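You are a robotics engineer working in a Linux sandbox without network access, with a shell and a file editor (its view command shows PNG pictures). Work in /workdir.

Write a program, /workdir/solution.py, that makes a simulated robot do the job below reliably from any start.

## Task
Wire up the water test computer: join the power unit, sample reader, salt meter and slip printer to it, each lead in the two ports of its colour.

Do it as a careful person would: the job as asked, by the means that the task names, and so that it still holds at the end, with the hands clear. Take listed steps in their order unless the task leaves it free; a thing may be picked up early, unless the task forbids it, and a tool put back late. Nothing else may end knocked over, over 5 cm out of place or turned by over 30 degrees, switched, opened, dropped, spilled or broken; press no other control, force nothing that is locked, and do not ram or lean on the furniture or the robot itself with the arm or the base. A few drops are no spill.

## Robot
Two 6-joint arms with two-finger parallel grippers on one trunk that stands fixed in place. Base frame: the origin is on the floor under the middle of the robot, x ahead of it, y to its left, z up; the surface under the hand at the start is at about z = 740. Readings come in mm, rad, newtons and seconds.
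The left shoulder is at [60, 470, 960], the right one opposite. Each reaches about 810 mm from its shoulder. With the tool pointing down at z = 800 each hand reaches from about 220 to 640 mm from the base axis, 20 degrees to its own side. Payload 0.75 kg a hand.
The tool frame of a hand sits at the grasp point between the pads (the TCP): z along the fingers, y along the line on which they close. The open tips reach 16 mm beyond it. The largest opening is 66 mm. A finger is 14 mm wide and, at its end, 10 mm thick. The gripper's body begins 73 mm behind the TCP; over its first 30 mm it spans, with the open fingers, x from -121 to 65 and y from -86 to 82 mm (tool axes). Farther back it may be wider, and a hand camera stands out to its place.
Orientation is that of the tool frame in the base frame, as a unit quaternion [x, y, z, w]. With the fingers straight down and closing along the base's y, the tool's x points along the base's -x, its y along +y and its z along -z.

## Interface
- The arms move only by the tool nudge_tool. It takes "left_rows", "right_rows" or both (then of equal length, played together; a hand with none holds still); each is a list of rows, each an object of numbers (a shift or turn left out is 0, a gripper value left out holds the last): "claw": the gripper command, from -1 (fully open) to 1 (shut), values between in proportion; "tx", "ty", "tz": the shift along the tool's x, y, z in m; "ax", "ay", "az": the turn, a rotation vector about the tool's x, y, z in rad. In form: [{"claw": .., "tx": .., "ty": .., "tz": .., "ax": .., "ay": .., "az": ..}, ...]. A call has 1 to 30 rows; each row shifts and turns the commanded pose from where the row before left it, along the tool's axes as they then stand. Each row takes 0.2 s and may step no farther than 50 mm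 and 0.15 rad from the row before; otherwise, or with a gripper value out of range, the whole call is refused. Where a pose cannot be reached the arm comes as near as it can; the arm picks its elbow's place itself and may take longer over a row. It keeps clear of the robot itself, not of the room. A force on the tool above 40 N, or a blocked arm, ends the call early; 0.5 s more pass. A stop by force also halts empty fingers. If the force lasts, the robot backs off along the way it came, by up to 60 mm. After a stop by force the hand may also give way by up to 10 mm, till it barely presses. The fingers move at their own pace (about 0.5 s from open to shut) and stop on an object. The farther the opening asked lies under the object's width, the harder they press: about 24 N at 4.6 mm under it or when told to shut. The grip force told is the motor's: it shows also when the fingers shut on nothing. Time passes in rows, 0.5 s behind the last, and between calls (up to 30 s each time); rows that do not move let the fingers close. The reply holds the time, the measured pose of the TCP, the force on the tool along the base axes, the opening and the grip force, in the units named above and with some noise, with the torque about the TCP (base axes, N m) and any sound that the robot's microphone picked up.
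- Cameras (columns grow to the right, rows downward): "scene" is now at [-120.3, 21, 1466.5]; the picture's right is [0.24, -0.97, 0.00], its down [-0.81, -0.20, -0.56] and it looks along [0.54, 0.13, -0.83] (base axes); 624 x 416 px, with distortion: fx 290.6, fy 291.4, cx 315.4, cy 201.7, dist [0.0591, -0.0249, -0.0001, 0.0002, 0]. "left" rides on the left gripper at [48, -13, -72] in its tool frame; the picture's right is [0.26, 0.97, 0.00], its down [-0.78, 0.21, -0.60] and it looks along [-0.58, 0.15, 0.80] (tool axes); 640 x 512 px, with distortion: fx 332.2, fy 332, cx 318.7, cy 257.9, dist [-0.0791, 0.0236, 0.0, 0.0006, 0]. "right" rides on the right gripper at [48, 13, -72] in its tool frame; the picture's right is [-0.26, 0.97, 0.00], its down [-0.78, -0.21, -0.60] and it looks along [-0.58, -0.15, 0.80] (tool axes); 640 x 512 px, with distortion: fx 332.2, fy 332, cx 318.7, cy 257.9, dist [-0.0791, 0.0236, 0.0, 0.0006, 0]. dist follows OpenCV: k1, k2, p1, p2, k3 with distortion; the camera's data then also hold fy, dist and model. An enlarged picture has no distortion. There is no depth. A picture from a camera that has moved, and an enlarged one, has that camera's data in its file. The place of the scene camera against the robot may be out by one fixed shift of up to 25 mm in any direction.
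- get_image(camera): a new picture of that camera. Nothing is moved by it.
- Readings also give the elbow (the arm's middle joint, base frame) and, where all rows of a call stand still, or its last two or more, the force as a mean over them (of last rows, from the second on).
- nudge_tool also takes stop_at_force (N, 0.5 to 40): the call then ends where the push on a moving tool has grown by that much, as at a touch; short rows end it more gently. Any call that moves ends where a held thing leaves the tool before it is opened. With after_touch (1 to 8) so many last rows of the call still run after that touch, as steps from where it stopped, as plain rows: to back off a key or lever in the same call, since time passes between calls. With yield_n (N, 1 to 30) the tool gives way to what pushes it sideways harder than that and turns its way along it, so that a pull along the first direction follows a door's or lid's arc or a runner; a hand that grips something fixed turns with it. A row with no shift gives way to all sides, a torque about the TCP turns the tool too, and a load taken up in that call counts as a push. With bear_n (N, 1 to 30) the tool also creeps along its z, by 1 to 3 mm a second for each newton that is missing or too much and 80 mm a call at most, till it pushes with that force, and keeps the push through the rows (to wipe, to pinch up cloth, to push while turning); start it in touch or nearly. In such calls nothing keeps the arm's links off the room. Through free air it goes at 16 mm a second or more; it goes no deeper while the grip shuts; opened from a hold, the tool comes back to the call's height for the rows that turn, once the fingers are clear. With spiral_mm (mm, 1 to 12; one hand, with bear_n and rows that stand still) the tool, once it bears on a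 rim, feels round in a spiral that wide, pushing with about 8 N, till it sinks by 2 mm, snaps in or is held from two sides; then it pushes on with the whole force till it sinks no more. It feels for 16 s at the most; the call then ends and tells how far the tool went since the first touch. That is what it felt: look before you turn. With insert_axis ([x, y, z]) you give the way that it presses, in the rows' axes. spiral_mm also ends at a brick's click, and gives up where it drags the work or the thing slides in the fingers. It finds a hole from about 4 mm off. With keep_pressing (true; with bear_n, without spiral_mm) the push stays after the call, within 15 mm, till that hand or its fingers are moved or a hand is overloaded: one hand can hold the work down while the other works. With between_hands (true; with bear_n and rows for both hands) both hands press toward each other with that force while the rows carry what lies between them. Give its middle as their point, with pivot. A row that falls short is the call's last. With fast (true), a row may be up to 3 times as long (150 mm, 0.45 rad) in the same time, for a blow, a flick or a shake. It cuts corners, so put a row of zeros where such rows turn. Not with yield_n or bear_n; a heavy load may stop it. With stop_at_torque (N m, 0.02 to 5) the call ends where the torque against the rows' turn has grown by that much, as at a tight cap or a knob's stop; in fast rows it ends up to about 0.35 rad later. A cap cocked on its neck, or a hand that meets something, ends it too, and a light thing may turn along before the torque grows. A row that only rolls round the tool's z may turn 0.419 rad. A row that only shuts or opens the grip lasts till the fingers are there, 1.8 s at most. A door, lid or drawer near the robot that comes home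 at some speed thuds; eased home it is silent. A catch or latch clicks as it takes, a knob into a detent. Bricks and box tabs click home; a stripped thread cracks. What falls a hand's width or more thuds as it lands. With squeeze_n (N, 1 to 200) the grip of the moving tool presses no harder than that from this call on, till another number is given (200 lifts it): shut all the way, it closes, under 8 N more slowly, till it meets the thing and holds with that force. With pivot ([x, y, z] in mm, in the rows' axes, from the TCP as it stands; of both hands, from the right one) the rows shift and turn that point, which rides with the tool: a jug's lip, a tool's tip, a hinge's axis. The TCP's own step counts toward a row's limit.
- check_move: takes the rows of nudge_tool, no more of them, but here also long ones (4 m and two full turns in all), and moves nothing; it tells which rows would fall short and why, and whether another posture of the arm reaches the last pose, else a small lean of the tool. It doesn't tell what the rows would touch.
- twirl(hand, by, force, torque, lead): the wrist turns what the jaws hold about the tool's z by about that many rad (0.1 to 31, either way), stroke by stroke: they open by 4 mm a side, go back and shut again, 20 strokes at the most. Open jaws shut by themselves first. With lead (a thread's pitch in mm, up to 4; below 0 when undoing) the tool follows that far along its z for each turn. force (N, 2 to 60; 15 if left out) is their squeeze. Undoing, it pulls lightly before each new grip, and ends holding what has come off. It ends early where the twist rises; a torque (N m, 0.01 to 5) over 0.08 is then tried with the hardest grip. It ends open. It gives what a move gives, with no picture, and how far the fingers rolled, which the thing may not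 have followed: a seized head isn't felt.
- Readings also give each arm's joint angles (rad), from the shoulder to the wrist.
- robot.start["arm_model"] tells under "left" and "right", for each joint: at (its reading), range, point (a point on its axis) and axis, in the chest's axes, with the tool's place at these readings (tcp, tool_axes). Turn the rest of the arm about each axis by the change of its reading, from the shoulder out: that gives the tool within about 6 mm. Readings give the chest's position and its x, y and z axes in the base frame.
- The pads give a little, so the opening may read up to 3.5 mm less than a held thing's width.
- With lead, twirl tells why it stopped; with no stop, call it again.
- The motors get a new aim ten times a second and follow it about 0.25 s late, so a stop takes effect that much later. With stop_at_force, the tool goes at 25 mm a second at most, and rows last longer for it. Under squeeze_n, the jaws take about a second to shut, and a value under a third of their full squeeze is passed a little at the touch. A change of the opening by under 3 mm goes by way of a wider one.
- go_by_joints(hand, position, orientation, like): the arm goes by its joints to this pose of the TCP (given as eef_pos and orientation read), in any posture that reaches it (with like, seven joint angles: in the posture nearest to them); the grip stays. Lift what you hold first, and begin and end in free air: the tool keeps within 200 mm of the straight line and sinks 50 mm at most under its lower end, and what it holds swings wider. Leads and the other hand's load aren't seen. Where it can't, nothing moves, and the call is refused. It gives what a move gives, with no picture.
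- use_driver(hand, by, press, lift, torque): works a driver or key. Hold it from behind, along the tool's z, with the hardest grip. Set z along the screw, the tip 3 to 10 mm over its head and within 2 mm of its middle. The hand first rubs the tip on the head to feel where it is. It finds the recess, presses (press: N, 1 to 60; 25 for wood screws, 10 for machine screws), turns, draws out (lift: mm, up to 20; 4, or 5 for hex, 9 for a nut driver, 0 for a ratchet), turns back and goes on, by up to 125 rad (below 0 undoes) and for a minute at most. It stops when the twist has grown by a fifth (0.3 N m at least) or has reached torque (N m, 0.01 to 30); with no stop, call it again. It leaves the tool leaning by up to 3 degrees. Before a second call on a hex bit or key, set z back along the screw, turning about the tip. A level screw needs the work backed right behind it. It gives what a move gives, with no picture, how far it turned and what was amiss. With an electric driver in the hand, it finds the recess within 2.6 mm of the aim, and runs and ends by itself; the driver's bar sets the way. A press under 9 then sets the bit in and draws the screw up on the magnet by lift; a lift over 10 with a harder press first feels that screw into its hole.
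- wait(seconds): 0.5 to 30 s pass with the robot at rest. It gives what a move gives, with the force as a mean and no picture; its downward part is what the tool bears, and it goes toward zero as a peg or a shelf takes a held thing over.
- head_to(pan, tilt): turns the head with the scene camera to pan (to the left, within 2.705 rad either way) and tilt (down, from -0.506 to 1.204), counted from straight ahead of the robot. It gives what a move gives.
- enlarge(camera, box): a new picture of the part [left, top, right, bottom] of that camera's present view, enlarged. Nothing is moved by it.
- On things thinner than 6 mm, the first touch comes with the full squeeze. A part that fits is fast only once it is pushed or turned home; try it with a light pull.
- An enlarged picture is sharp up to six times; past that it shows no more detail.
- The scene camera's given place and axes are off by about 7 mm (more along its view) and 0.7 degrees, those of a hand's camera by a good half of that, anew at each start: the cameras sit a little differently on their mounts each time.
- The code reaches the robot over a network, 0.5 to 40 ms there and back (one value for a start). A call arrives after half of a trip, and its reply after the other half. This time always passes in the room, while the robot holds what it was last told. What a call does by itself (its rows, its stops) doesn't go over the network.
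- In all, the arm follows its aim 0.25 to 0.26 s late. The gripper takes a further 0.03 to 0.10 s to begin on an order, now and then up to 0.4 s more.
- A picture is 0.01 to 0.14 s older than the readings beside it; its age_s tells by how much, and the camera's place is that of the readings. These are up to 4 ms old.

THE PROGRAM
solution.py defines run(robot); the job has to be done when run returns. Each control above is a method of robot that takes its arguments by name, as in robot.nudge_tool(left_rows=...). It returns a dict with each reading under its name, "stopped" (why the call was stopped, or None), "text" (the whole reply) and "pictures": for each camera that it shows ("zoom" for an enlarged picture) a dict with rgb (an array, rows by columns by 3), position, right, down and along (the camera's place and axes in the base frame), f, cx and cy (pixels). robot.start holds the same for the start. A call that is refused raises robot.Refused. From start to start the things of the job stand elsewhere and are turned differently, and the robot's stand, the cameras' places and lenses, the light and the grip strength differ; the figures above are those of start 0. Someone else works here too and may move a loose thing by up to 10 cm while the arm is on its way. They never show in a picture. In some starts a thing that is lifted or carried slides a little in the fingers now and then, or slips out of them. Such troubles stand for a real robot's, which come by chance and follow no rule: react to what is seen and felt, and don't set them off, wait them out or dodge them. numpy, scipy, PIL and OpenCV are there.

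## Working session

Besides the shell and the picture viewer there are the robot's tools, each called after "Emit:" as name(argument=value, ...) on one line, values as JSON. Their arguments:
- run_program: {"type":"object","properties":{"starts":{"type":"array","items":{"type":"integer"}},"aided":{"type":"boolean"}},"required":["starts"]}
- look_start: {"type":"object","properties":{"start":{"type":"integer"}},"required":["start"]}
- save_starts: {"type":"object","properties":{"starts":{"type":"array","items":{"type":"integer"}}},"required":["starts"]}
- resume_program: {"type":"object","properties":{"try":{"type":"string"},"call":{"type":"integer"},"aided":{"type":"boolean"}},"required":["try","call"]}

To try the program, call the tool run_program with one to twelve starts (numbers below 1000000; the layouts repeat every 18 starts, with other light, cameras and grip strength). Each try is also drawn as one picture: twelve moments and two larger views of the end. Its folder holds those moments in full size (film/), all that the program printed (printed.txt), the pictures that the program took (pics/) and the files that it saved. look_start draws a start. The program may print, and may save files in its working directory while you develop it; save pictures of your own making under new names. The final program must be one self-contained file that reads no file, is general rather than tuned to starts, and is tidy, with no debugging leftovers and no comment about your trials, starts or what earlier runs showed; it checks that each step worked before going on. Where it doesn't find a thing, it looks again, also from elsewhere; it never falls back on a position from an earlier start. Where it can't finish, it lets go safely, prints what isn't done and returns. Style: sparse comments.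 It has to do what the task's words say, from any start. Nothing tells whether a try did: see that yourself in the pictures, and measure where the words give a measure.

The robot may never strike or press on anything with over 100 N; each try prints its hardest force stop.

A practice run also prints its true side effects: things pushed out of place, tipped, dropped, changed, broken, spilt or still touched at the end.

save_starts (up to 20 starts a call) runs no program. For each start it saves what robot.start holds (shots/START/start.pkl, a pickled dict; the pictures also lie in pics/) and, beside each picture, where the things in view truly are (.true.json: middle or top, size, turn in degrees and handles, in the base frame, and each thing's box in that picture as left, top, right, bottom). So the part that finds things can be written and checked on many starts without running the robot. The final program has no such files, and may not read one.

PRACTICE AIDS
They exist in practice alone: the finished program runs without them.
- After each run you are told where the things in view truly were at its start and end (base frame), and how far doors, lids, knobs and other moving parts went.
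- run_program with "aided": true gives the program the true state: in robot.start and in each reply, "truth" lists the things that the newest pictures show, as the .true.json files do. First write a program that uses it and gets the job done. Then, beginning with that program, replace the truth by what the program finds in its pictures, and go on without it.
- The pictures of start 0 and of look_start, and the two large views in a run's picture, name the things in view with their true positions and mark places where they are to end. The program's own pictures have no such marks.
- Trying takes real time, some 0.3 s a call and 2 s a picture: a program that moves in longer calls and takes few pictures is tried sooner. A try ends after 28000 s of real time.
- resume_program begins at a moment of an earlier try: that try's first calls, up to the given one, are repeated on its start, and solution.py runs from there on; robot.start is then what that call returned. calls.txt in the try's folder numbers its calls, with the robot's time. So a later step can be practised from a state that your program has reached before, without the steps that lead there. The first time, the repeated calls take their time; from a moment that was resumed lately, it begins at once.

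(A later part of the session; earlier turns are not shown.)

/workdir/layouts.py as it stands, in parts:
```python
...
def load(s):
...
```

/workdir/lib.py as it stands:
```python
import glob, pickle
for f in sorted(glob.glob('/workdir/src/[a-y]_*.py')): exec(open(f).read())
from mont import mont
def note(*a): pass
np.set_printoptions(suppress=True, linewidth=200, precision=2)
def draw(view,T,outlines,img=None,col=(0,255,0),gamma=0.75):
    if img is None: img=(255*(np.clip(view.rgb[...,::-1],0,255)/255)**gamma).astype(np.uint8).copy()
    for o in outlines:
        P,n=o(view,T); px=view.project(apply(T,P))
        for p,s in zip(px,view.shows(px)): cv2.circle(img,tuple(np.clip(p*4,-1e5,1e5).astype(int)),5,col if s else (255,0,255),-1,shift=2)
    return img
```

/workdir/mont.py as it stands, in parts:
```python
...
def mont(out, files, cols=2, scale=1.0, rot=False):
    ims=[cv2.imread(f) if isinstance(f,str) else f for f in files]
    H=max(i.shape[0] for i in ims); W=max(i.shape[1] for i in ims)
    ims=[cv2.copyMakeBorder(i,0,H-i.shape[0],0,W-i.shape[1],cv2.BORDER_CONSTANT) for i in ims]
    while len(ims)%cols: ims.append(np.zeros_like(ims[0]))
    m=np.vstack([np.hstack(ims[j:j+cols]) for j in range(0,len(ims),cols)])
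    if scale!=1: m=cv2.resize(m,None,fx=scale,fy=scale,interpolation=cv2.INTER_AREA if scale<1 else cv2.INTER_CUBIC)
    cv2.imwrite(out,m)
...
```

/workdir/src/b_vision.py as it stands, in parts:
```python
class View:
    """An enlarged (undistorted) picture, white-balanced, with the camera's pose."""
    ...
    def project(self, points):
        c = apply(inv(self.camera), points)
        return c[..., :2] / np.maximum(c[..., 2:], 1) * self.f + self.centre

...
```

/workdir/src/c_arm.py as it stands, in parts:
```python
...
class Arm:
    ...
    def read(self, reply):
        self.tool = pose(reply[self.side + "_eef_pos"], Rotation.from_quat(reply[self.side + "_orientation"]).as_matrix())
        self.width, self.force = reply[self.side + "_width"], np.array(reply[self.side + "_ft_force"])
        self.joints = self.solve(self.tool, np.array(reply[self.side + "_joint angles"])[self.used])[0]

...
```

```bash
cd /workdir; cat src/e_hands.py; cat src/z_debug.py; cat lg.sh ed.py
```

```text
STAND_OFF = 50.0
HOME_GAP = 1.0
# Openings read on a plug that lies flat, and on one that lies on its side.
FLAT, ON_SIDE = (15.6, 18.0), (12.5, 15.6)
OPENING = 27
# Places along a plug at which to grip it, and the square mm of leads there that count as none.
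PLACES = np.arange(-23, 32, 2.0)
CLEAR = 10.0


def grasp_frame(tilt, flip=0):
    """The tool's pose in the plug's frame."""
    return shift(-1, 0, -2.5) @ hand_axes(flip, tilt) @ shift(z=-16)


def register(bench, arm, near):
    """Ties the arm's frame to the scene camera's by looking at a free port near this y."""
    for port in sorted((p for p in bench.ports if not p.filled), key=lambda p: abs(p.place[1, 3] - near))[:3]:
        stands = [port.place @ shift(-95, 0, 35) @ hand_axes(0, tilt) for tilt in (20, 35)]
        costs = bench.strain(arm, stands)
        if costs.min() > AWKWARD:
            continue
        arm.travel(arm.frame @ stands[int(costs[0] > costs[1] + 2)], opening=66)
        guess = arm.frame @ port.place
        fit = fit_port(arm.look(guess[:3, 3], 70), port.colour, guess, 40, (30, 30, 30, 5, 5, 10))
        note("register", arm.side, fit.pose[:3, 3] - port.place[:3, 3], fit.support)
        if fit.support > 0.7:
            arm.frame = pose(fit.pose[:3, 3] - port.place[:3, 3])
            port.place = pose(port.place[:3, 3]) @ turn(z=heading(fit.pose))
            return


class Pick:
    """Taking one plug. Poses are in the arm's frame."""

    def __init__(self, bench, arm, colour, guess, grasp):
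        self.bench, self.arm, self.colour, self.plug, self.grasp = bench, arm, colour, guess, grasp
        self.limit = max(AWKWARD, self.strain(self.at())[0]) + AWKWARD / 2

    def at(self, x=-1, y=0, z=0):
        return self.plug @ shift(x + 1, y, z) @ self.grasp

    def strain(self, *tools):
        return self.bench.strain(self.arm, inv(self.arm.frame) @ np.array(tools))

    def reaches(self, *tools):
        return self.strain(*tools) < self.limit

    def sight(self):
        """Finds the plug from above, and tells how many square mm of leads are in the fingers' way along it."""
        bench, arm, guess = self.bench, self.arm, self.plug
        for radius in (70, 160):
            view = arm.look(guess[:3, 3], radius)
            near = lambda p: np.linalg.norm(p - guess[:3, 3]) < 0.7 * radius and bench.on_table(apply(inv(arm.frame), p))
            found = [f for f in search_plugs(view, self.colour, near, guess) if f[0] > 0.5]
            if found:
                break
        else:
            bench.sightings.append((self.colour, inv(arm.frame) @ guess, False))
            raise Trouble(f"no {self.colour} plug lies where it was seen")
        score, plug = max(found, key=lambda f: f[0] - distance(f[1], guess) / 250)
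        fit = fit_plug(view, self.colour, plug)
        self.plug = level(fit.pose) if fit.support > 0.4 else plug
        note("plug", self.colour, score, fit.support, to_vector(inv(guess) @ fit.pose))
        if distance(self.plug, guess) > 45 or abs(heading(inv(guess) @ self.plug)) > 70 or not self.reaches(self.at())[0]:
            bench.sightings.append((self.colour, inv(arm.frame) @ self.plug, True))
            raise Trouble(f"the {self.colour} plug lies otherwise than it seemed")
        shadow = lead_shadow(view, self.colour, self.plug)
        arm.move(self.at(z=24), opening=OPENING, rest=2)
        view = arm.look(self.plug[:3, 3], 42)
        fit = fit_plug(view, self.colour, self.plug, (3, 3, 3, 4, 5, 4))
        if fit.support > 0.4:
            self.plug = level(fit.pose)
        shadow = np.minimum(shadow, lead_shadow(view, self.colour, self.plug))
        clutter = 13 * ndimage.uniform_filter1d(shadow.sum(1), 13, 0).max(1)
        note("plug2", to_vector(inv(self.plug) @ fit.pose), fit.support, "clutter", clutter[7:63:4].astype(int).tolist())
        return np.interp(PLACES, AROUND[:, 0, 0, 0], clutter)

    def close(self, x, y=0, z=0):
        arm = self.arm
        arm.move(self.at(x, y, 24), self.at(x, y, z + 4), opening=OPENING + 2 * abs(y), rest=1)
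        arm.settle(self.at(x, y, z), (2.2, 2.2, 1.3), 2)
        if arm.grip(0):
            arm.grip(OPENING)
            arm.move(self.at(x, y, 3))
            arm.grip(0)
        note("grip", x, y, arm.width)

    def hold(self):
        """The pads have centred the plug and squared it up."""
        off = to_vector(self.grasp @ inv(self.arm.tool) @ self.plug)
        self.arm.held = inv(self.grasp) @ from_vector(off * [1, 0, 1, 0, 1, 0])

    def let_go(self):
        self.arm.grip(30)
        self.arm.move(raised(self.arm.tool, 55))
        self.arm.grip(62)

    def draw_back(self, x, veer=0):
        """Slides the gripped plug out from under what lies on it."""
        ends = [self.plug @ shift(-45 * share, 30 * veer * share) @ turn(z=-25 * veer * share) for share in (1, 0.7, 0.4)]
        tool = shift(x + 1, 0, 2) @ self.grasp
        self.plug = next((end for end in ends if self.reaches(end @ tool)[0]), self.plug)
        self.arm.move(self.plug @ tool, pace=10, free=False)

    def topple(self, side):
        """Pushes a plug that lies on its side over by its upper edge."""
        self.arm.grip(40)
        self.arm.move(self.at(z=7), rest=1)
        self.arm.move(self.at(y=28 * side, z=7), pace=6, free=False)
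        self.arm.move(self.at(y=20 * side, z=10), self.at(z=55))
        self.arm.grip(62)

    def take(self, luck):
        arm, askew, lower, shunned = self.arm, 0, 0, np.zeros(len(PLACES))
        arm.travel(self.at(z=55), opening=62)
        for attempt in range(7):
            clutter = self.sight()
            # Dragging near a finished lead could pull that lead out.
            hemming = self.bench.hemming(apply(inv(arm.frame), self.plug[:3, 3]))
            side, penned = (-1) ** (attempt + luck), hemming > 40
            cost = np.maximum(clutter - CLEAR, 0) + np.abs(PLACES + 1) / 8 + (4 + 100 * penned) * (PLACES < -7) + shunned
            best = np.argmin(cost + 1000 * ((PLACES > 5) | ~self.reaches(*(self.at(x) for x in PLACES))))
            x = PLACES[best]
            self.close(x, 6 * side * askew, -lower)
            flat, beset = FLAT[0] <= arm.width < FLAT[1], clutter[best] > 3 * CLEAR
            askew = int(arm.width > FLAT[1] and clutter[best] < CLEAR)
            lower = min(lower + 3 * (arm.width < 3), 5)
            if flat and x >= -7 and (penned or not beset or attempt > 2):
                self.hold()
                self.bench.sightings = [s for s in self.bench.sightings if s[0] != self.colour]
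                if clutter[PLACES > x].max() > 1.5 * CLEAR and not penned:
                    note("DRAW BACK")
                    self.draw_back(x)
                return
            if x >= -7 and ON_SIDE[0] < arm.width < ON_SIDE[1]:
                note("TOPPLE")
                self.topple(side)
                continue
            if flat or hemming < 0 and arm.width > 3 and (arm.width < FLAT[1] or attempt > 1):
                note("TOW")
                self.draw_back(x, side * (beset or attempt > 1))
                shunned[:] = 0
            else:
                shunned += 12 * (np.abs(PLACES - x) < 5) * (arm.width > 3)
            self.let_go()
        raise Trouble(f"the fingers did not close cleanly on the {self.colour} plug")


def lay_down(arm, spot):
    target = arm.frame @ spot @ inv(arm.held)
    arm.travel(raised(target, 10))
    arm.move(raised(target, -1.5), pace=6, free=False)
    arm.drive([arm.tool])
    arm.grip(30)
    arm.move(raised(arm.tool, 40))


class Insertion:
    """Putting the held plug into a port. Places are those of the pin's tip in the port's frame."""

    # Deeper than this, the tip is in the hole and not on the face.
    ENTERED = 4.0

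    def __init__(self, bench, arm, port, grasp):
        self.bench, self.arm, self.port, self.colour, self.grasp = bench, arm, port, port.colour, grasp
        self.place = arm.frame @ port.place
        self.length = PIN[port.colour][0]
        self.pin = shift(BODY[0] + self.length)

    def at(self, x, y=0, z=0, pitch=0):
        return self.place @ shift(x, y, z) @ turn(y=pitch) @ inv(self.arm.held @ self.pin)

    def tip(self):
        return (inv(self.place) @ self.arm.tool @ self.arm.held @ self.pin)[:3, 3]

    def approach(self):
        """From the stand-off, finds how the plug sits in the fingers and where the port is."""
        arm, port = self.arm, self.port
        arm.travel(self.at(-STAND_OFF, 0, -5))
        plug = arm.tool @ arm.held
        fit = fit_held(arm.look(plug[:3, 3], 36), self.colour, plug, search=True)
        note("held", to_vector(inv(plug) @ fit.pose), fit.support, fit.count)
        if fit.support > 0.45:
            arm.held = inv(arm.tool) @ fit.pose
        for side, radius, reach in ((0, 50, 16), (15, 80, 28), (-15, 80, 28)):
            if side:
                arm.move(self.at(-STAND_OFF, side, -14))
            view = arm.look(self.place[:3, 3], radius)
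            view.hide_plug(arm.tool @ arm.held, self.colour)
            fit = fit_port(view, self.colour, self.place, reach, (reach, reach, reach, 3, 3, 6))
            note("port", to_vector(inv(self.place) @ fit.pose), fit.support, fit.count)
            if fit.support > 0.55:
                break
        else:
            raise Trouble(f"{port} is not where it was seen")
        self.place = fit.pose
        port.place = pose(port.place[:3, 3]) @ turn(z=heading(self.place))
        off = to_vector(self.grasp @ arm.held)
        strain = self.bench.strain(arm, port.place @ inv(level(self.place)) @ self.at(self.length))[0]
        if strain > (2 + port.failures) * AWKWARD or max(-off[2] / 7, abs(off[4]) / 0.3) > 1 + port.failures / 4:
            raise Trouble(f"the {self.colour} plug sits badly in the fingers")

    def sight(self):
        """Renews the places of plug and port from one picture of both."""
        arm, gap = self.arm, -self.tip()[0]
        view = arm.look(apply(self.place, [-16 - gap / 2, 0, 0]), 34 + gap / 2)
        plug = arm.tool @ arm.held
        fit = fit_held(view, self.colour, plug)
        if fit.support < 0.4:
            fit = fit_held(view, self.colour, plug, search=True)
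        slid = distance(plug @ self.pin, fit.pose @ self.pin)
        note("held", to_vector(inv(plug) @ fit.pose), fit.support, fit.count, slid)
        if fit.support > 0.7 and slid > 1.2:
            arm.held = inv(arm.tool) @ fit.pose
        view.hide_plug(arm.tool @ arm.held, self.colour)
        fit = fit_port(view, self.colour, self.place, 5, (4, 4, 4, 2, 2, 2))
        note("near", to_vector(inv(self.place) @ fit.pose), fit.support, fit.count, "tip", to_vector(inv(fit.pose) @ arm.tool @ arm.held @ self.pin))
        if fit.support > 0.55:
            self.place = fit.pose

    def push(self, x, y, z, pitch=0, pace=3):
        """A stretched arm's own friction may trip the force stop, which does no harm here."""
        try:
            self.arm.move(self.at(x, y, z, pitch), pace=pace, rest=2, free=False)
        except Trouble:
            if self.arm.held is None:
                raise

    def enter(self, width):
        """Presses the pin lightly on the face and steers it round the mouth till it goes in."""
        trim, last = np.array([0, 0.4]), np.inf
        for step, aim in enumerate(np.vstack([np.zeros((3, 2)), width * ring(7)[[2, 4, 6, 1, 3, 5, 0]] * [1, 1.3]])):
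            x, *across = self.tip()
            if x > min(self.length - 4, 6.5):
                return
            if x < max(self.ENTERED - 0.8, last + 0.3):
                trim = np.clip(0.7 * trim + 0.6 * (aim - across), -3, 3) if step else trim
                across = aim + trim
            self.push(max(x, 0.5) + min(3.4 + 0.3 * step, 5), *across)
            last = x
            note("enter", self.tip(), self.arm.force)

    def seat(self, tries=7):
        """Pushes on along the hole, harder and rocking at each stall, till the plug has snapped in and is home."""
        arm, stalls, after, line = self.arm, 0, 0, self.tip()[1:]
        while stalls < tries and after < 2:
            x, *across = self.tip()
            if x > self.length + 5 + 2 * arm.snapped or after and x > self.length + 2.5:
                break
            if np.abs(across - line).max() > 4 and not arm.snapped:
                break
            after += arm.snapped
            y, z = across if arm.snapped else (across + line) / 2
            rock = (stalls > 1 and not arm.snapped) * (-1) ** stalls
            self.push(x + 4.8 + stalls * (0.5 if arm.snapped else 1.1), y + 0.6 * rock, z, 1.5 * rock * (stalls > 2), pace=8)
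            note("seat", self.tip(), arm.force, arm.snapped)
            stalls += self.tip()[0] < x + 1.0 and not arm.snapped

    def release(self):
        arm = self.arm
        self.port.filled = True
        arm.drive([arm.tool])
        arm.grip(30)
        arm.move(raised(arm.tool, 45))

    def run(self):
        arm = self.arm
        arm.snapped = False
        self.approach()
        for attempt in range(3):
            for x in (-22, -8, -1):
                arm.move(self.at(x, 0, 0.3), pace=8, rest=2)
                self.sight()
            self.enter(0.7 + 0.55 * attempt)
            self.sight()
            if self.tip()[0] > self.ENTERED and np.abs(self.tip()[1:]).max() < 4:
                self.seat()
            if arm.snapped:
                drift = self.place[:3, 3] - (arm.frame @ self.port.place)[:3, 3]
                arm.frame = pose(np.clip(drift / 2, -3, 3)) @ arm.frame
                self.port.insertion = self
                return self.release()
            note("BACK OUT")
            self.push(-6, *self.tip()[1:])
        raise Trouble(f"the plug did not snap into {self.port}")

    def inspect(self):
        """Looks whether the plug is still home, and presses it home if it is not."""
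        arm = self.arm
        for attempt in range(3):
            plug = self.place @ shift(-BODY[0])
            arm.travel(raised(plug @ self.grasp, 50), opening=62)
            for radius, reach in ((45, 10), (90, 45)):
                rim, fit = fit_seated(arm.look(plug[:3, 3], radius), self.colour, self.place, reach)
                if rim.support > 0.45:
                    break
            else:
                raise Trouble(f"{self.port} is not where it was")
            gap = -(inv(rim.pose) @ fit.pose)[0, 3] - BODY[0]
            note("inspect", str(self.port), "gap", gap, rim.support, rim.count, fit.support, to_vector(inv(self.place) @ rim.pose), to_vector(inv(rim.pose) @ fit.pose)[1:])
            self.place = pose(rim.pose[:3, 3], self.place[:3, :3])
            if gap < HOME_GAP + 0.5 * attempt or attempt == 2:
                return gap < HOME_GAP + 1
            pick = Pick(self.bench, arm, self.colour, self.place @ shift(-BODY[0] - min(gap, 8)), self.grasp)
            pick.close(-1 + 3 * attempt)
            if not FLAT[0] <= arm.width < FLAT[1] + 0.5:
                self.port.filled = arm.width > 3 or fit.support > 0.5
                pick.let_go()
                if not self.port.filled:
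                    return False
                continue
            self.port.filled = arm.snapped = False
            pick.hold()
            self.seat(3 + 3 * attempt)
            self.release()


def recover(bench, arm):
    """Lays down whatever is held, clear of the devices, and parks the arm."""
    try:
        if arm.held is not None:
            plug = inv(arm.frame) @ level(arm.tool @ arm.held)
            back = shift(min(0, -115 - bench.depth(plug[:3, 3])))
            arm.move(back @ arm.tool, pace=8)
            lay_down(arm, raised(back @ plug, TABLE + BODY[2] - plug[2, 3]))
    except Trouble:
        pass
    for _ in range(3):
        try:
            arm.grip(34)
            return arm.park()
        except Trouble:
            continue


import os, pickle, time
np.set_printoptions(suppress=True, linewidth=200, precision=1)
_calls = [0]; _pics = [0]


def _fmt(a):
    if isinstance(a, np.ndarray):
        if a.shape == (4, 4): return "<%d %d %d y%d>" % (*a[:3, 3], heading(a))
        if a.shape == (6,) and np.abs(a[3:]).max() < 3.2 and not getattr(a, "raw", 0): a = a * [1, 1, 1, 57.3, 57.3, 57.3]
        return "[" + " ".join("%.1f" % v for v in a.ravel()) + "]"
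    if isinstance(a, (float, np.floating)): return "%.2f" % a
    if isinstance(a, (list, tuple)): return "(" + ", ".join(_fmt(x) for x in a) + ")"
    return str(a)


def note(*a):
    print("#%d p%d" % (_calls[0], _pics[0]), *[_fmt(x) for x in a], flush=True)


def extra(r):
    return [l for l in r["text"].split("\n") if not l.startswith(("left", "right", "chest", "head", "clock", "stops so far"))]


_fit = Fit.__init__; _last = []
def _fit2(self, start, parts, *a, **k):
    _fit(self, start, parts, *a, **k)
    view = parts[0][0]
    if getattr(view, "number", None) is None: return
    img = getattr(view, "drawn", None)
    if img is None:
        img = view.drawn = (255 * (np.clip(view.rgb[..., ::-1], 0, 255) / 255) ** 0.75).astype(np.uint8).copy()
    img = img.copy()
    for v, _, o in parts:
        if v is view:
            px = v.project(apply(self.pose, o(v, self.pose)[0]))
            for p, s in zip(px, v.shows(px)):
                cv2.circle(img, tuple(np.clip(p * 4, -1e5, 1e5).astype(int).tolist()), 5, (0, 255, 0) if s else (255, 0, 255), -1, shift=2)
    cv2.putText(img, "p%d s%.2f" % (view.number, self.support), (5, 25), 0, 0.8, (0, 255, 255), 2)
    cv2.imwrite("dbg/%03d.jpg" % view.number, img)
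Fit.__init__ = _fit2

_look = Arm.look
def _look2(self, *a, **k):
    v = _look(self, *a, **k); _pics[0] += 1; v.number = _pics[0]
    cv2.imwrite("dbg/%03d.jpg" % v.number, np.clip(v.rgb[..., ::-1], 0, 255).astype(np.uint8))
    pickle.dump(dict(pic=_last[0], camera=v.camera, tool=self.tool, width=self.width, side=self.side), open("dbg/%03d.pkl" % v.number, "wb"))
    return v
Arm.look = _look2


_rec = []
_send = Arm.send
def _send2(self, rows, **options):
    before = dict(tool0=self.tool, joints0=self.joints.copy(), command=self.command, held=self.held is not None)
    try:
        return _send(self, rows, **options)
    finally:
        r = _reply[0]
        _rec.append(dict(before, n=_calls[0], side=self.side, rows=rows, options=options, tool=self.tool, joints=self.joints.copy(), after=self.command,
                         cj=self.solve(before["command"])[0], force=r[self.side + "_ft_force"], torque=r[self.side + "_torque"], clock=r["clock"], stopped=r["stopped"], width=self.width))
Arm.send = _send2
_reply = [None]


class _Robot:
    def __init__(self, r): self.r = r; self.start = r.start; self.Refused = r.Refused
    def __getattr__(self, n):
        f = getattr(self.r, n)
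        def g(**k):
            _calls[0] += 1
            out = f(**k)
            if n == "nudge_tool": _reply[0] = out
            if n == "enlarge": _last[:] = [out["pictures"]["zoom"]]
            if n in ("nudge_tool", "go_by_joints", "wait") and extra(out): note("!!", str(extra(out)).replace("; the commanded pose is now the measured one", "")[:260])
            if n == "check_move" and "short" in out["text"]: note("check", out["text"][:130])
            if n == "enlarge" and k["camera"] == "scene": pickle.dump(_last[0], open("dbg/s%03d.pkl" % _calls[0], "wb"))
            return out
        return g


_run = run
def run(robot):
    os.makedirs("dbg", exist_ok=True)
    import sys
    out = sys.stdout; sys.stdout = open("log.txt", "w")
    try: _run(_Robot(robot))
    finally:
        pickle.dump(dict(rec=_rec, start={k: v for k, v in robot.start.items() if k != "pictures"}), open("rec.pkl", "wb"))
        sys.stdout.close(); sys.stdout = out
        print("".join(l for l in open("log.txt") if not l.startswith("#"))[-900:])
#!/bin/bash
# usage: lg.sh run [from] [to]
d=$(ls -d /workdir/runs/$1* | head -1)
grep -v " miss " $d/log.txt | grep -v "!! \['stops so far[^']*'\]$" | sed "s/'stops so far[^']*', //; s/the \(left\|right\) tool went since the first touch/went/; s/stopped in row . (\(left\|right\) hand): //" | awk -v a=${2:-0} -v b=${3:-99999} '{ if ($0 ~ /^#/) {n=substr($1,2)+0}; if (n>=a && n<=b) print }' | cut -c1-${W:-170}
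def sub(path, old, new, n=1):
    s=open(path).read(); assert s.count(old)>=1,(path,old); open(path,'w').write(s.replace(old,new,n))
def between(path, a, b, new):
    s=open(path).read(); i=s.index(a); j=s.index(b,i) if b else len(s); open(path,'w').write(s[:i]+new+s[j:])
G,V,A,B,H,J=('/workdir/src/'+n+'.py' for n in ('a_geom','b_vision','c_arm','d_bench','e_hands','f_job'))
```

```bash
cd /workdir; ls old old/* | head -60; for d in old/src_v*; do echo "== $d"; grep -n -A8 "def arrange\|def next_port\|def choose" $d/f_job.py 2>/dev/null | grep -v "^--" | head -24; done; ls runs | tr '\n' ' '
```

```text
old/sol_018.py

old:
sol_018.py
src_v2
src_v3
src_v4
src_v5

old/src_v2:
a_geom.py
b_vision.py
c_arm.py
d_bench.py
e_hands.py
f_job.py
z_debug.py

old/src_v3:
a_geom.py
b_vision.py
c_arm.py
d_bench.py
e_hands.py
f_job.py
z_debug.py

old/src_v4:
a_geom.py
b_vision.py
c_arm.py
d_bench.py
e_hands.py
f_job.py
z_debug.py

old/src_v5:
a_geom.py
b_vision.py
c_arm.py
d_bench.py
e_hands.py
f_job.py
z_debug.py
== old/src_v2
== old/src_v3
== old/src_v4
== old/src_v5
96:    def arrange(self):
97-        """Gives each open port its plug and its turn.
98-
99-        Each lead's nearer end comes first, from the inner devices outward. Then the leads are completed,
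100-        from the outer devices inward, so that no loose plug has to be taken from under a finished lead.
101-        """
102-        bench, pairs = self.bench, []
103-        for colour in (c for c in COLOURS if bench.ports_of(c)):
104-            plugs = bench.loose[colour]
002_start0 003_start0 004_start0 005_start0 007_start0 007_start10 007_start15 008_start10 009_start0 010_start15 010_start18 010_start7 011_start19 011_start20 011_start25 011_start27 011_start31 011_start32 012_start0 013_start7 013_start9 014_start9 015_start9 016_start9 017_start2 017_start33 018_start37 018_start39 018_start43 018_start48 019_start39 020_start36 020_start45 020_start49 020_start50 020_start51 020_start55 020_start56 020_start57 020_start61 021_start59 021_start63 021_start69 021_start73 021_start75 021_start79 
```

```bash
cd /workdir; cat sq.py; cat t25.py; cat st1.py
```

```text
# sq.py run [from to]: top-down strips of the surveys before each plan
from ba import *
run=sys.argv[1]; a,b=(int(x) for x in sys.argv[2:4]) if len(sys.argv)>2 else (0,9999)
ims=[];last=None
def strip2(call):
    ns=sorted(int(f.split('/s')[-1][:-4]) for f in glob.glob(f'runs/{run}/dbg/s*.pkl')); ns=[n for n in ns if n<call][-3:]
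    vs=[View(pickle.load(open(f'runs/{run}/dbg/s{n:03d}.pkl','rb'))) for n in ns]
    P=np.stack(np.meshgrid(np.arange(X+50,X-290,-2.),np.arange(Y+490,Y-470,-2.),[748],indexing='ij'),-1)[:,:,0]
    out=np.zeros(P.shape[:2]+(3,),np.float32)
    for v in vs:
        im=cv2.remap(v.rgb,v.project(P).astype(np.float32),None,cv2.INTER_LINEAR); m=cv2.erode((im.min(2)>0).astype(np.uint8),np.ones((3,3)))>0; out[m]=im[m]
    return ns[0],(255*(np.clip(out[...,::-1],0,255)/255)**0.65).astype(np.uint8).copy()
L=open(f'runs/{run}/log.txt').read().split('\n')
p=np.array(re.findall(r'<(\S+) (\S+) \S+ y',[l for l in L if ' ports (' in l][0]),float); X=np.median(p[:,0]); Y=np.median(p[:,1])
px=lambda x,y:(int((Y+490-y)/2),int((X+50-x)/2))
for l in L:
    if ' plan ' not in l: continue
    c=int(l.split()[0][1:])
    if not a<=c<=b: continue
    n,im=strip2(c)
    if n==last: ims.pop()
    last=n; q=np.array(re.findall(r'<(\S+) (\S+) \S+ y',l),float); w=l.split()
    cv2.circle(im,px(*q[0]),12,(0,255,0),1)
    if len(q)>1: cv2.arrowedLine(im,px(*q[0]),px(*q[1]),(0,255,0),1,tipLength=.1)
    cv2.putText(im,f'{c} {w[4]} {w[8][:5]}',(3,165),0,.5,(0,255,255),1); ims.append(im)
mont('v/m.png',ims[:18],3,1)
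# dry run of the planner on the true layouts (leads drawn as Bezier curves)
from layouts import *
import lib,sys
class R:
    Refused=Exception
    def check_move(self,**k): return {'text':''}
TOP={0:['yellow'],3:['yellow'],15:['yellow'],9:['yellow','black']}
BGR=dict(black=(30,30,30),blue=(255,80,0),red=(0,0,230),yellow=(0,190,220))
def curve(a,b):
    t=np.linspace(0,1,200)[:,None]
    for k in range(30,400,10):
        q=np.array([apply(a,[-25,0,0]),apply(a,[-25-k,0,0]),apply(b,[-25-k,0,0]),apply(b,[-25,0,0])])
        cv=(1-t)**3*q[0]+3*t*(1-t)**2*q[1]+3*t*t*(1-t)*q[2]+t**3*q[3]
        if np.linalg.norm(np.diff(cv,axis=0),axis=1).sum()>440: break
    return np.vstack([np.linspace(apply(a,[15,0,0]),q[0],20),cv,np.linspace(q[3],apply(b,[15,0,0]),20)])
class FV:
    def __init__(s,st): s.st=st
    def likeness(s,c):
        m=np.zeros(MAP.shape[:2],np.float32); cv=curve(*s.st[c]); cv2.polylines(m,[((cv[:,1::-1]-MAP[0,0,1::-1])/1.5).astype(np.int32)],False,1,3); return m
lib.table_map=lambda v,m:m
ims=[]
for s in map(int,sys.argv[1:]):
    r=R(); r.start=pickle.load(open(f'shots/{s}/start.pkl','rb')); job=Job(r); b=job.bench
    ports,st,T=load(s); C=ports['red'][1]
    for c in COLOURS:
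        for P in ports[c]: p=Port(c,P); p.on_computer=abs(P[1,3]-C[1,3])<130; b.ports.append(p)
    seated=[]; ups=list(TOP.get(s,['black'] if s in(1,2,13,14) else []))
    def survey(): b.views=[FV(st)]; b.loose={c:[P for P in st[c] if not any(P is q for q in seated)] for c in COLOURS}
    b.survey=survey; b.crossings=lambda *a:list(ups)
    o='%2d'%s; im=np.full((200,470,3),235,np.uint8); px=lambda p:(int((620-p[1])*0.4),int((620-p[0])*0.4))
    for c in COLOURS:
        for P in ports[c]: cv2.circle(im,px(P[:3,3]),5,BGR[c],-1)
        cv2.polylines(im,[np.array([px(p) for p in curve(*st[c])])],False,BGR[c],1)
    for k in range(25):
        w0={p:p.waits for p in b.ports}
        try: m=job.next_move()
        except Trouble as e: o+=' !!'+str(e); break
        if not m: break
        port,arm,grasp,spot=m; wish=port.waits>w0[port]
        i=[P is port.plug for P in st[port.colour]].index(True); nm=port.colour[:3]+'RL'[b.ports_of(port.colour).index(port)]
        if port in job.far_pair() and ups and (wish or spot is None): ups.pop(0)
        if spot is None: new=port.place@shift(-15); seated.append(new); port.filled=True; o+=' '+nm
        else:
            new=spot.copy()
            o+=' %s%s(%d,%d,%d°%s%d)'%(nm,'w' if wish else 'r',-b.depth(new[:3,3]),new[1,3]-C[1,3]+31,heading(new),arm.side[0],round(np.degrees(np.arcsin(grasp[0,2]))))
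            cv2.line(im,px(port.plug[:3,3]),px(new[:3,3]),(170,170,170),1); cv2.arrowedLine(im,px(apply(new,[-25,0,0])),px(apply(new,[25,0,0])),BGR[port.colour],3,tipLength=.3)
        st[port.colour][i]=new
    print(o,flush=True); cv2.putText(im,str(s),(3,15),0,.5,(0,120,0),2); cv2.rectangle(im,(0,0),(469,199),(0,0,0)); ims.append(im)
mont('v/m.png',ims,3,1)
import re,sys,glob,numpy as np
np.set_printoptions(precision=1,suppress=True,linewidth=200)
V=lambda s:[np.array(x.split(),float) for x in re.findall(r'\[([-0-9. ]+)\]',s)]
for run in sys.argv[1:]:
    rec=None
    for l in open(f'runs/{run}/log.txt'):
        w=l.split()
        if not l.startswith('#'):
            if rec and 'held' in rec and 'done' not in rec: print(rec['name'],rec['txt'],'FAIL'); rec['done']=1
            continue
        t=w[2]
        if t=='plan': rec=dict(name='%s %-6s %-4s %s%2d'%(run[-2:],w[4],w[8][:4],re.search('(left|right) tilt',l)[1][0],float(re.search('tilt (\S+)',l)[1])),ne=0,ns=0,nb=0)
        if rec is None: continue
        if t=='plug': rec['dz']=V(l)[0][2]; rec['s1']=w[5]
        if t=='plug2': rec['s2']=l.split(']')[1].split()[0]
        if t=='held' and 'held' not in rec: rec['held']=V(l)[0]; rec['txt']='dz %4.1f s %s %s held x%5.1f z%5.1f p%5.1f s %s'%(rec['dz'],rec['s1'],rec['s2'],*rec['held'][[0,2,4]],l.split(']')[1].split()[0])
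        if t=='enter': rec['ne']+=1
        if t=='BACK': rec['nb']+=1
        if t=='seat' and 'done' not in rec:
            rec['ns']+=1
            if 'True' in l: print(rec['name'],rec['txt'],'| e%d s%d b%d'%(rec['ne'],rec['ns'],rec['nb']),'snap at',V(l)[0],'F',V(l)[1][:2].round()); rec['done']=1
```

```bash
cd /workdir; for d in old/src_v2 old/src_v3 old/src_v4; do echo "== $d"; grep -n -i -B1 -A12 "order\b.*=\|def .*order\|def sequence" $d/f_job.py | head -40; done; time python3 t25.py 0 1 2 3 4 5 6 7 8 9 10 11 12 13 14 15 16 17
```

```text
== old/src_v2
== old/src_v3
== old/src_v4
 0 redLw(202,-110,0°r14) redR bluL yelRw(106,-146,0°r14) yelLr(154,34,18°l14) yelL blaR blaL yelR bluRr(118,34,-18°l0) bluR redL
 1 redLw(196,-249,0°r20) redLw(220,-213,0°r0) yelRw(136,-159,0°r14) redR bluRw(192,110,0°l14) bluL blaLw(84,146,18°l14) blaR yelL yelR blaL bluR redLr(189,-105,0°r0) redL
 2 redLw(173,-213,0°r14) redLw(197,-195,0°r0) redR bluRw(197,129,0°l14) bluL blaLw(113,147,0°l14) blaR yelL blaL yelR bluRr(137,39,0°l14) bluR redLr(173,-69,0°r0) redL
 3 redLw(210,-157,0°r14) redR bluRw(225,220,0°l14) bluL yelRw(78,-157,0°r14) yelL blaR yelR blaL bluRr(169,94,0°l14) bluR redLr(162,-67,0°r14) redL
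 4 redLw(223,-213,0°r20) yelRw(96,-159,0°r14) redR bluRw(238,236,0°l14) bluL yelL blaR blaL yelR bluRr(167,92,0°l14) bluR redLr(192,-105,0°r14) redL
 5 redLw(216,-212,0°r14) redR bluRw(214,237,0°l14) bluL yelL blaR blaL yelR bluRr(179,111,0°l14) bluR redLr(198,-104,0°r14) redL
 6 redLw(215,-191,0°r14) redR bluRw(203,168,0°l14) bluL yelL blaR blaL yelR bluRr(160,24,0°l14) bluR redLr(195,-101,0°r14) redL
 7 redLw(210,-150,0°r-15) redRr(121,-420,-72°r-15) redR bluRw(66,66,-18°l20) bluL bluRw(174,120,0°l0) blaR yelLr(66,30,0°l14) yelL blaL yelRr(126,-150,-18°r0) yelR bluRr(138,30,0°l0) bluR redLr(162,-42,0°r-15) redL
 8 redR bluRw(224,195,0°l0) bluL yelL blaR blaL yelR bluRr(107,33,0°l0) bluR redLr(170,-56,0°r14) redL
 9 redLw(211,-189,-18°r14) redR bluRw(208,170,18°l14) bluL yelLw(135,44,0°l14) blaR yelLr(213,-27,0°l14) yelL blaL yelR bluR redL
10 redLw(211,-223,0°r14) redR bluRw(221,245,0°l20) bluL yelL blaR blaL yelR bluRr(154,11,-18°l14) bluR redLr(178,-61,0°r14) redL
11 redLw(238,-221,0°r20) yelRw(118,-167,0°r14) redR bluL yelL blaR blaL yelR bluRr(97,30,-18°l0) bluR redLr(203,-113,0°r14) redL
12 redLw(187,-98,0°r14) yelRw(164,-188,0°r14) redR bluL yelL blaR blaL yelR bluR redL
13 redLw(197,-100,0°r14) redR bluRw(198,223,0°l14) bluL blaLw(66,205,0°l26) blaRw(98,133,0°l14) yelRw(72,-154,0°r14) yelLr(99,25,0°l14) yelL blaLw(78,169,0°l20) blaR blaL yelR bluRr(123,7,-18°l0) bluR redLr(185,-64,0°r14) redL
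14 redLw(211,-219,18°r14) redR bluRw(198,122,0°l14) bluL blaLw(78,158,0°l20) blaR yelL blaL yelR bluR redLr(211,-165,0°r14) redL
15 redLw(226,-192,-18°r20) redR bluRw(221,186,0°l14) bluL yelRw(130,-282,-18°r14) yelLw(94,-156,-36°l26) blaRw(134,-30,18°r26) yelL blaLw(86,150,18°l14) blaR blaL yelR bluR redL
16 redLw(238,-236,0°r14) redR bluRw(161,87,0°l14) bluL yelL blaR blaL yelR bluR redLr(180,-92,0°r14) redL
17 redLw(185,-97,0°r14) redR bluRw(199,227,18°l14) bluL yelL blaR blaL yelR bluR redL
real	4m2.236s
user	3m42.511s
sys	0m17.581s
```

```bash
cd /workdir; grep -h "plan \|not moved\| ports (\|Trouble" runs/021_start59/log.txt | cut -c1-190; python3 sq.py 021_start59 200 460
```

```text
#24 p0 ports (<510 428 780 y0>, <528 141 780 y0>, <538 291 780 y0>, <532 17 780 y0>, <529 -171 780 y0>, <530 79 780 y0>, <516 -323 780 y0>, <535 -43 780 y0>)
#34 p2 plan the red port of the computer <422 -179 747 y9> right tilt 20.00 cost 15.28 spot <316 -186 747 y0> wish
#51 p4 plan the red port of the computer <322 -181 747 y15> right tilt 14.00 cost 14.49 spot <316 -186 747 y0> wish
#51 p4 not moved the red port of the computer 22.24
#52 p4 plan the red port of the salt meter <448 -328 747 y9> right tilt 26.00 cost 7.27 spot None 
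#84 p12 plan the blue port of the computer <401 291 747 y6> left tilt 14.00 cost 27.44 spot <316 228 747 y-18> wish
Trouble: the plug slipped out of the fingers.
#114 p16 plan the black port of the power unit <487 266 747 y-30> left tilt 20.00 cost 15.43 spot <460 228 747 y-18> wish
#132 p18 plan the blue port of the sample reader <388 444 747 y3> left tilt 14.00 cost 1.94 spot None 
#172 p28 plan the yellow port of the computer <411 28 747 y12> right tilt 38.00 cost 2.44 spot None 
#210 p36 plan the black port of the computer <411 133 747 y-30> left tilt 20.00 cost 0.04 spot None 
#246 p45 plan the black port of the power unit <458 232 747 y-27> left tilt 20.00 cost 0.57 spot None 
#280 p53 plan the red port of the computer <327 -157 747 y23> right tilt 14.00 cost 13.89 spot <316 -168 747 y0> wish
#280 p53 not moved the red port of the computer 25.01
#281 p53 plan the yellow port of the slip printer <440 -122 747 y12> right tilt 20.00 cost 0.04 spot None 
#313 p61 plan the blue port of the computer <373 231 747 y-36> left tilt 20.00 cost 23.78 spot None 
Trouble: the plug did not snap into the blue port of the computer.
#388 p78 plan the blue port of the computer <426 12 747 y-39> left tilt 38.00 cost 10.35 spot None 
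#425 p87 plan the red port of the computer <370 -170 747 y42> right tilt 14.00 cost 23.00 spot <352 -24 747 y18> 
#443 p89 plan the red port of the computer <321 -4 747 y48> left tilt 20.00 cost 3.81 spot None 
Trouble: the yellow port of the slip printer is not where it was.
Trouble: the yellow port of the slip printer is not where it was.
```

View /workdir/v/m.png

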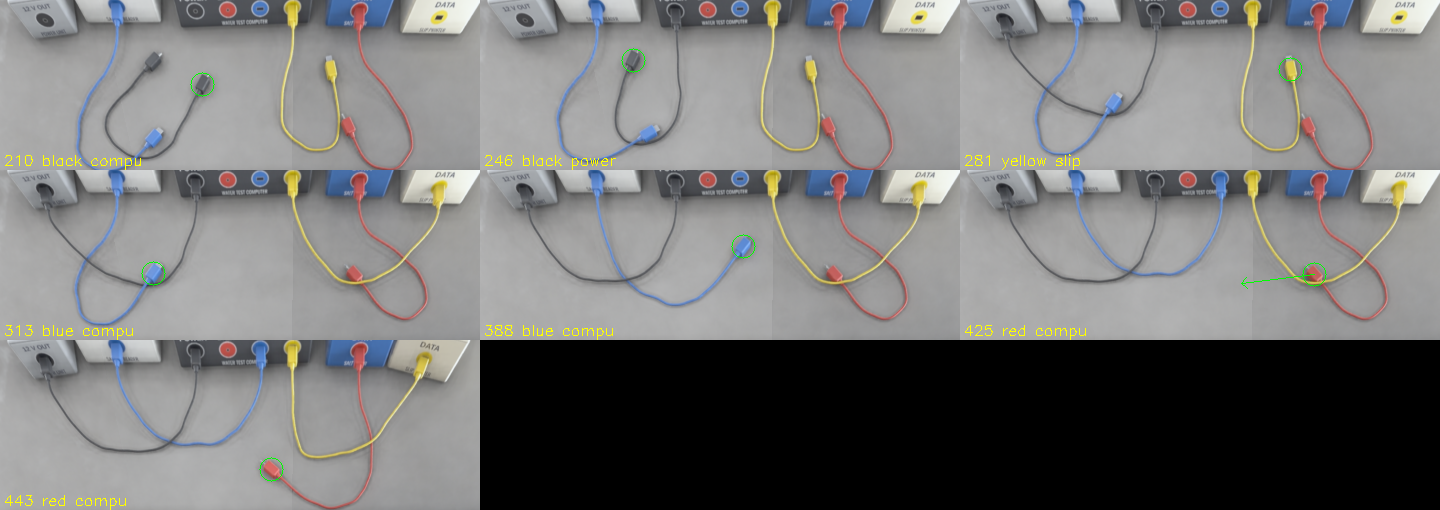

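```bash
cd /workdir; cat > sq2.py <<'E'
# sq2.py runs...: the survey before the first outer lead is finished, and the one after both are
from ba import *
ims=[]
for run in sys.argv[1:]:
    L=open(f'runs/{run}/log.txt').read().split('\n')
    p=np.array(re.findall(r'<(\S+) (\S+) \S+ y',[l for l in L if ' ports (' in l][0]),float); X=np.median(p[:,0]); Y=np.median(p[:,1])
    def strip2(call):
        ns=sorted(int(f.split('/s')[-1][:-4]) for f in glob.glob(f'runs/{run}/dbg/s*.pkl')); ns=[n for n in ns if n<call][-3:]
        vs=[View(pickle.load(open(f'runs/{run}/dbg/s{n:03d}.pkl','rb'))) for n in ns]
        P=np.stack(np.meshgrid(np.arange(X+30,X-290,-2.6),np.arange(Y+490,Y-470,-2.6),[748],indexing='ij'),-1)[:,:,0]
        out=np.zeros(P.shape[:2]+(3,),np.float32)
        for v in vs:
            im=cv2.remap(v.rgb,v.project(P).astype(np.float32),None,cv2.INTER_LINEAR); m=cv2.erode((im.min(2)>0).astype(np.uint8),np.ones((3,3)))>0; out[m]=im[m]
        return (255*(np.clip(out[...,::-1],0,255)/255)**0.65).astype(np.uint8).copy()
    pl=[(int(l.split()[0][1:]),l) for l in L if ' plan ' in l]
    k=[i for i,(c,l) in enumerate(pl) if ('power unit' in l or 'slip printer' in l) and 'spot None' in l]
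    if not k or k[-1]+1>=len(pl): continue
    for c in (pl[k[0]][0],pl[k[-1]+1][0]):
        im=strip2(c); cv2.putText(im,f'{run[-2:]} {c}',(3,118),0,.45,(0,255,255),1); ims.append(im)
mont('v/m.png',ims,4,1)
E
python3 sq2.py $(ls runs | grep "02[01]_")
```

```text
(no output)
```

View /workdir/v/m.png

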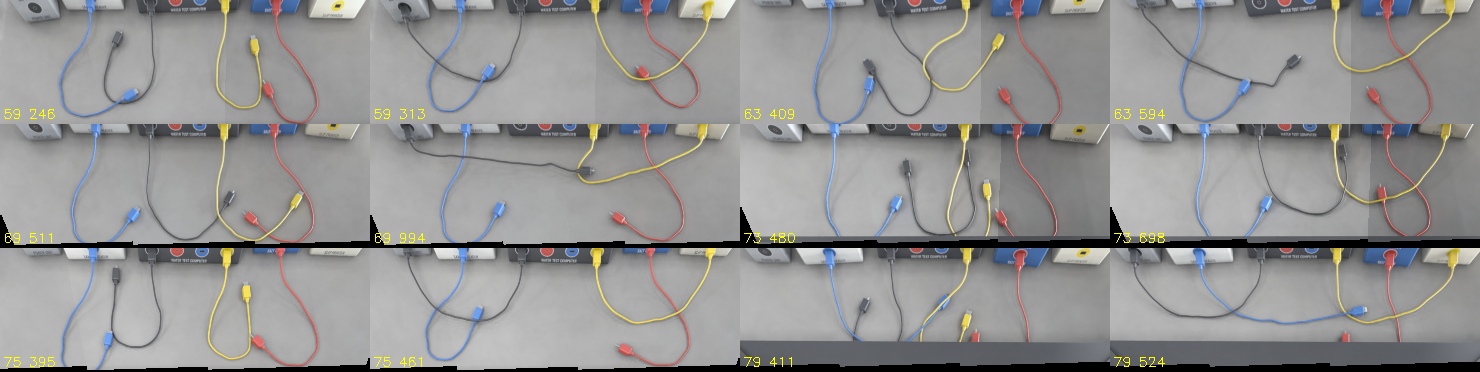

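```bash
cd /workdir; cp -r src old/src_v6; grep -h " inspect " runs/021_start*/log.txt | cut -c1-170 | awk '{print $5,$9,$10,$11,$12,$13,$14,$15,$16,$17}' | column -c 200 | head -40; grep -h "clutter" runs/021_start*/log.txt | sed 's/.*clutter//' | head -5
```

```text
 (0, 0, 0, 0, 0, 0, 0, 0, 0, 0, 1, 1, 3, 3)
 (0, 1, 1, 0, 0, 0, 0, 0, 0, 0, 0, 1, 1, 1)
 (13, 12, 11, 16, 26, 29, 29, 40, 43, 39, 29, 26, 34, 39)
 (9, 12, 13, 13, 16, 15, 14, 12, 8, 5, 3, 1, 12, 27)
 (0, 0, 0, 0, 0, 0, 0, 0, 1, 1, 1, 0, 0, 0)bash: column: command not found
```

```bash
cd /workdir; grep -h " inspect " runs/021_start*/log.txt | sed 's/.*inspect the //; s/port of the //; s/ gap//' | awk '{printf "%s|", substr($0,1,75); if (NR%2==0) print ""}' | sed 's/  */ /g' | head -32
```

```text
blue computer -0.84 0.99 51 0.67 [-1.7 -9.0 3.0 -0.0 0.5 0.3] [-0.2 -0.1 0.|red computer -0.44 0.98 48 0.77 [-0.7 -6.0 1.6 0.0 -0.7 0.3] [-0.2 -0.0 -0.|
black computer -1.31 0.99 47 0.50 [-1.3 -5.5 1.5 -0.0 -0.5 -0.1] [-0.1 -0.0|blue sample reader -0.70 1.00 42 0.76 [-1.0 -5.0 1.5 -0.0 -0.1 -0.2] [-0.1 |
black power unit -1.50 0.99 47 0.51 [-0.0 -5.3 1.5 0.0 -0.7 0.1] [-0.7 -0.0|yellow computer 1.46 0.99 47 0.55 [1.6 -2.0 1.3 -0.0 -0.3 -1.6] [1.2 -0.1 0|
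yellow computer -0.33 0.99 47 0.61 [-0.0 -0.1 0.3 -0.0 -0.3 -1.6] [0.5 -0.1|red salt meter -0.56 0.99 47 0.66 [1.7 -1.3 1.4 -0.0 -0.5 -1.2] [0.2 -0.1 -|
blue computer -0.79 0.99 51 0.64 [-0.6 0.2 -1.3 -0.0 0.5 0.2] [-0.2 -0.1 0.|red computer -0.39 0.99 47 0.76 [0.2 0.1 -0.1 0.0 -0.7 0.3] [-0.2 -0.1 -0.0|
black computer -1.59 0.99 46 0.50 [-1.1 -0.6 -0.5 -0.0 -0.5 -0.2] [0.9 -0.0|blue sample reader -0.68 1.00 42 0.72 [-1.1 -0.2 -0.2 -0.0 -0.1 -0.3] [-0.2|
black power unit -0.72 0.99 47 0.52 [-0.4 -0.6 -0.4 0.0 -0.7 0.2] [-0.8 0.0|yellow computer -0.31 0.99 40 0.60 [-0.2 -0.2 -0.4 -0.0 -0.2 -1.6] [0.6 -0.|
red salt meter -0.58 0.99 46 0.65 [0.6 -0.5 -0.3 -0.0 -0.5 -1.0] [0.2 -0.1 |blue computer -0.79 0.99 51 0.67 [-0.4 -0.8 0.1 0.0 0.5 0.1] [-0.2 -0.1 0.0|
red computer -0.37 0.98 47 0.77 [-0.4 -0.3 -0.0 0.0 -0.7 0.3] [-0.2 -0.0 0.|black computer -1.62 0.99 47 0.46 [0.1 0.4 0.3 -0.0 -0.5 -0.1] [0.8 -0.0 0.|
blue sample reader -0.69 1.00 41 0.73 [-0.4 0.3 0.1 -0.0 -0.1 -0.3] [-0.2 -|black power unit -0.52 0.99 47 0.55 [-0.9 0.0 -0.3 0.0 -0.7 0.1] [-0.8 0.0 |
yellow computer -0.29 0.99 45 0.59 [-0.1 0.1 -0.0 -0.0 -0.2 -1.6] [0.6 -0.1|red salt meter -0.56 0.99 47 0.65 [-0.1 -0.1 -0.1 -0.0 -0.5 -1.2] [0.2 -0.1|
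yellow slip printer -0.57 0.46 39 0.14 [-3.0 27.3 -3.9 -0.0 0.0 -1.0] [2.1 |blue computer 0.89 0.99 51 0.73 [1.8 1.5 1.4 0.0 -0.4 2.0] [0.4 -0.1 0.0 0.|
red computer -0.54 0.99 47 0.76 [0.9 2.4 0.8 0.0 -0.5 1.0] [-0.1 -0.1 0.0 0|black computer -0.94 0.99 49 0.64 [0.9 3.0 1.0 0.0 -0.5 0.6] [-0.5 0.0 0.0 |
blue sample reader -0.58 0.97 42 0.71 [1.0 2.9 1.5 0.0 -0.4 0.7] [-0.2 -0.0|black power unit 0.58 0.99 52 0.54 [-3.0 -9.1 0.3 0.0 -0.5 5.7] [-1.4 -0.0 |
yellow computer -0.44 0.99 51 0.61 [0.1 4.5 1.4 0.0 0.3 -0.4] [-0.1 -0.1 -0|red salt meter -0.74 1.00 49 0.64 [-1.3 2.4 1.4 -0.0 -0.1 -0.4] [0.2 -0.1 -|
yellow slip printer -0.73 0.99 42 0.65 [-1.8 1.8 1.4 -0.0 -0.4 -0.0] [0.2 -|blue computer -0.56 0.99 42 0.77 [1.0 -1.4 1.1 0.0 -0.3 0.7] [-0.2 -0.1 0.0|
red computer -0.49 0.99 48 0.77 [3.0 -1.3 0.6 0.0 -0.6 1.0] [-0.0 -0.0 0.0 |blue sample reader 2.61 0.99 41 0.78 [2.0 -0.5 1.1 0.0 -0.6 0.6] [0.2 -0.1 |
blue sample reader -0.57 0.98 41 0.74 [-0.5 -0.3 0.3 0.0 -0.7 0.6] [-0.2 -0|black power unit -0.02 0.95 48 0.33 [1.1 -4.1 1.3 0.0 -0.3 2.3] [-2.2 -0.0 |
yellow computer -0.75 0.96 51 0.63 [-2.6 3.8 1.6 -0.0 0.6 1.2] [1.2 -0.0 0.|red salt meter -0.50 1.00 46 0.71 [-2.0 2.5 1.3 -0.0 -0.2 -0.2] [0.0 -0.0 -|
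yellow slip printer -0.40 0.99 41 0.70 [-1.6 1.8 1.2 -0.0 -0.4 -0.1] [0.5 -|yellow computer -0.13 0.99 48 0.66 [1.0 1.7 -0.1 -0.0 0.1 1.7] [-1.0 -0.1 -|
blue computer -0.49 1.00 41 0.77 [1.3 2.4 0.9 0.0 -0.3 1.7] [-0.0 -0.1 0.0 |red computer -0.46 0.99 46 0.80 [-0.1 2.2 1.6 0.0 -0.6 0.8] [-0.1 -0.1 0.0 |
black computer -1.29 0.99 47 0.38 [-0.4 1.7 0.9 0.0 -0.6 0.9] [2.7 0.0 0.0 |blue sample reader -0.64 0.99 41 0.75 [-0.9 2.5 1.4 0.0 -0.4 0.6] [-0.1 -0.|
red salt meter -0.61 0.97 47 0.63 [2.4 -5.5 1.0 -0.0 -0.4 -1.4] [0.1 -0.1 -|yellow slip printer 1.18 0.51 41 0.22 [-1.0 7.6 -4.3 -0.0 0.1 -1.8] [2.8 0.|
yellow computer -0.12 0.97 50 0.64 [0.0 -0.0 -0.0 -0.0 0.0 1.8] [-0.8 -0.1 |blue computer -0.45 1.00 41 0.78 [-0.2 -0.0 -0.2 0.0 -0.2 1.8] [-0.0 -0.1 0|
red computer -0.52 0.99 48 0.80 [0.0 0.0 -0.4 0.0 -0.6 0.8] [-0.1 -0.1 0.0 |black computer -1.18 0.99 46 0.38 [0.3 0.4 0.2 0.0 -0.6 1.0] [2.5 0.0 0.0 0|
blue sample reader -0.65 0.99 41 0.74 [0.3 -0.2 0.0 0.0 -0.4 0.7] [-0.1 -0.|red salt meter -0.58 0.99 46 0.64 [-0.5 -0.5 -0.8 -0.0 -0.4 -1.4] [0.2 -0.1|
yellow slip printer 3.86 0.59 41 0.22 [4.1 1.6 -1.2 -0.0 -0.3 -2.9] [1.3 0.|yellow computer -0.13 0.99 48 0.63 [0.0 -0.1 0.2 -0.0 0.1 1.7] [-0.8 -0.1 0|
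blue computer -0.45 0.99 42 0.78 [-0.3 0.2 0.1 0.0 -0.2 1.7] [-0.1 -0.1 0.0|red computer -0.45 0.99 47 0.80 [-0.1 -0.1 0.1 0.0 -0.7 0.7] [-0.2 -0.0 0.0|
black computer -1.32 0.97 47 0.37 [-0.4 0.0 0.0 0.0 -0.6 1.0] [2.5 0.0 0.0 |blue sample reader -0.63 0.99 40 0.76 [-0.5 0.3 0.1 0.0 -0.4 0.7] [-0.1 -0.|
red salt meter -0.51 0.99 48 0.60 [-0.4 0.2 -0.1 -0.0 -0.4 -1.4] [-0.1 -0.0|yellow slip printer 4.34 0.60 40 0.18 [1.7 -0.0 -0.8 -0.0 -0.2 -1.9] [2.3 -|
black computer -0.17 1.00 51 0.36 [-1.9 1.6 0.6 0.0 -0.2 0.5] [-0.2 -0.0 0.|blue sample reader -0.19 0.98 41 0.71 [-1.2 1.6 0.7 0.0 -0.6 0.4] [0.0 -0.1|
black power unit 1.55 0.99 51 0.48 [-0.7 1.8 0.6 -0.0 -0.4 -0.1] [-1.8 0.0 |black power unit -1.18 0.99 52 0.55 [-1.5 0.7 0.4 -0.0 -0.5 -0.1] [-0.6 -0.|
```

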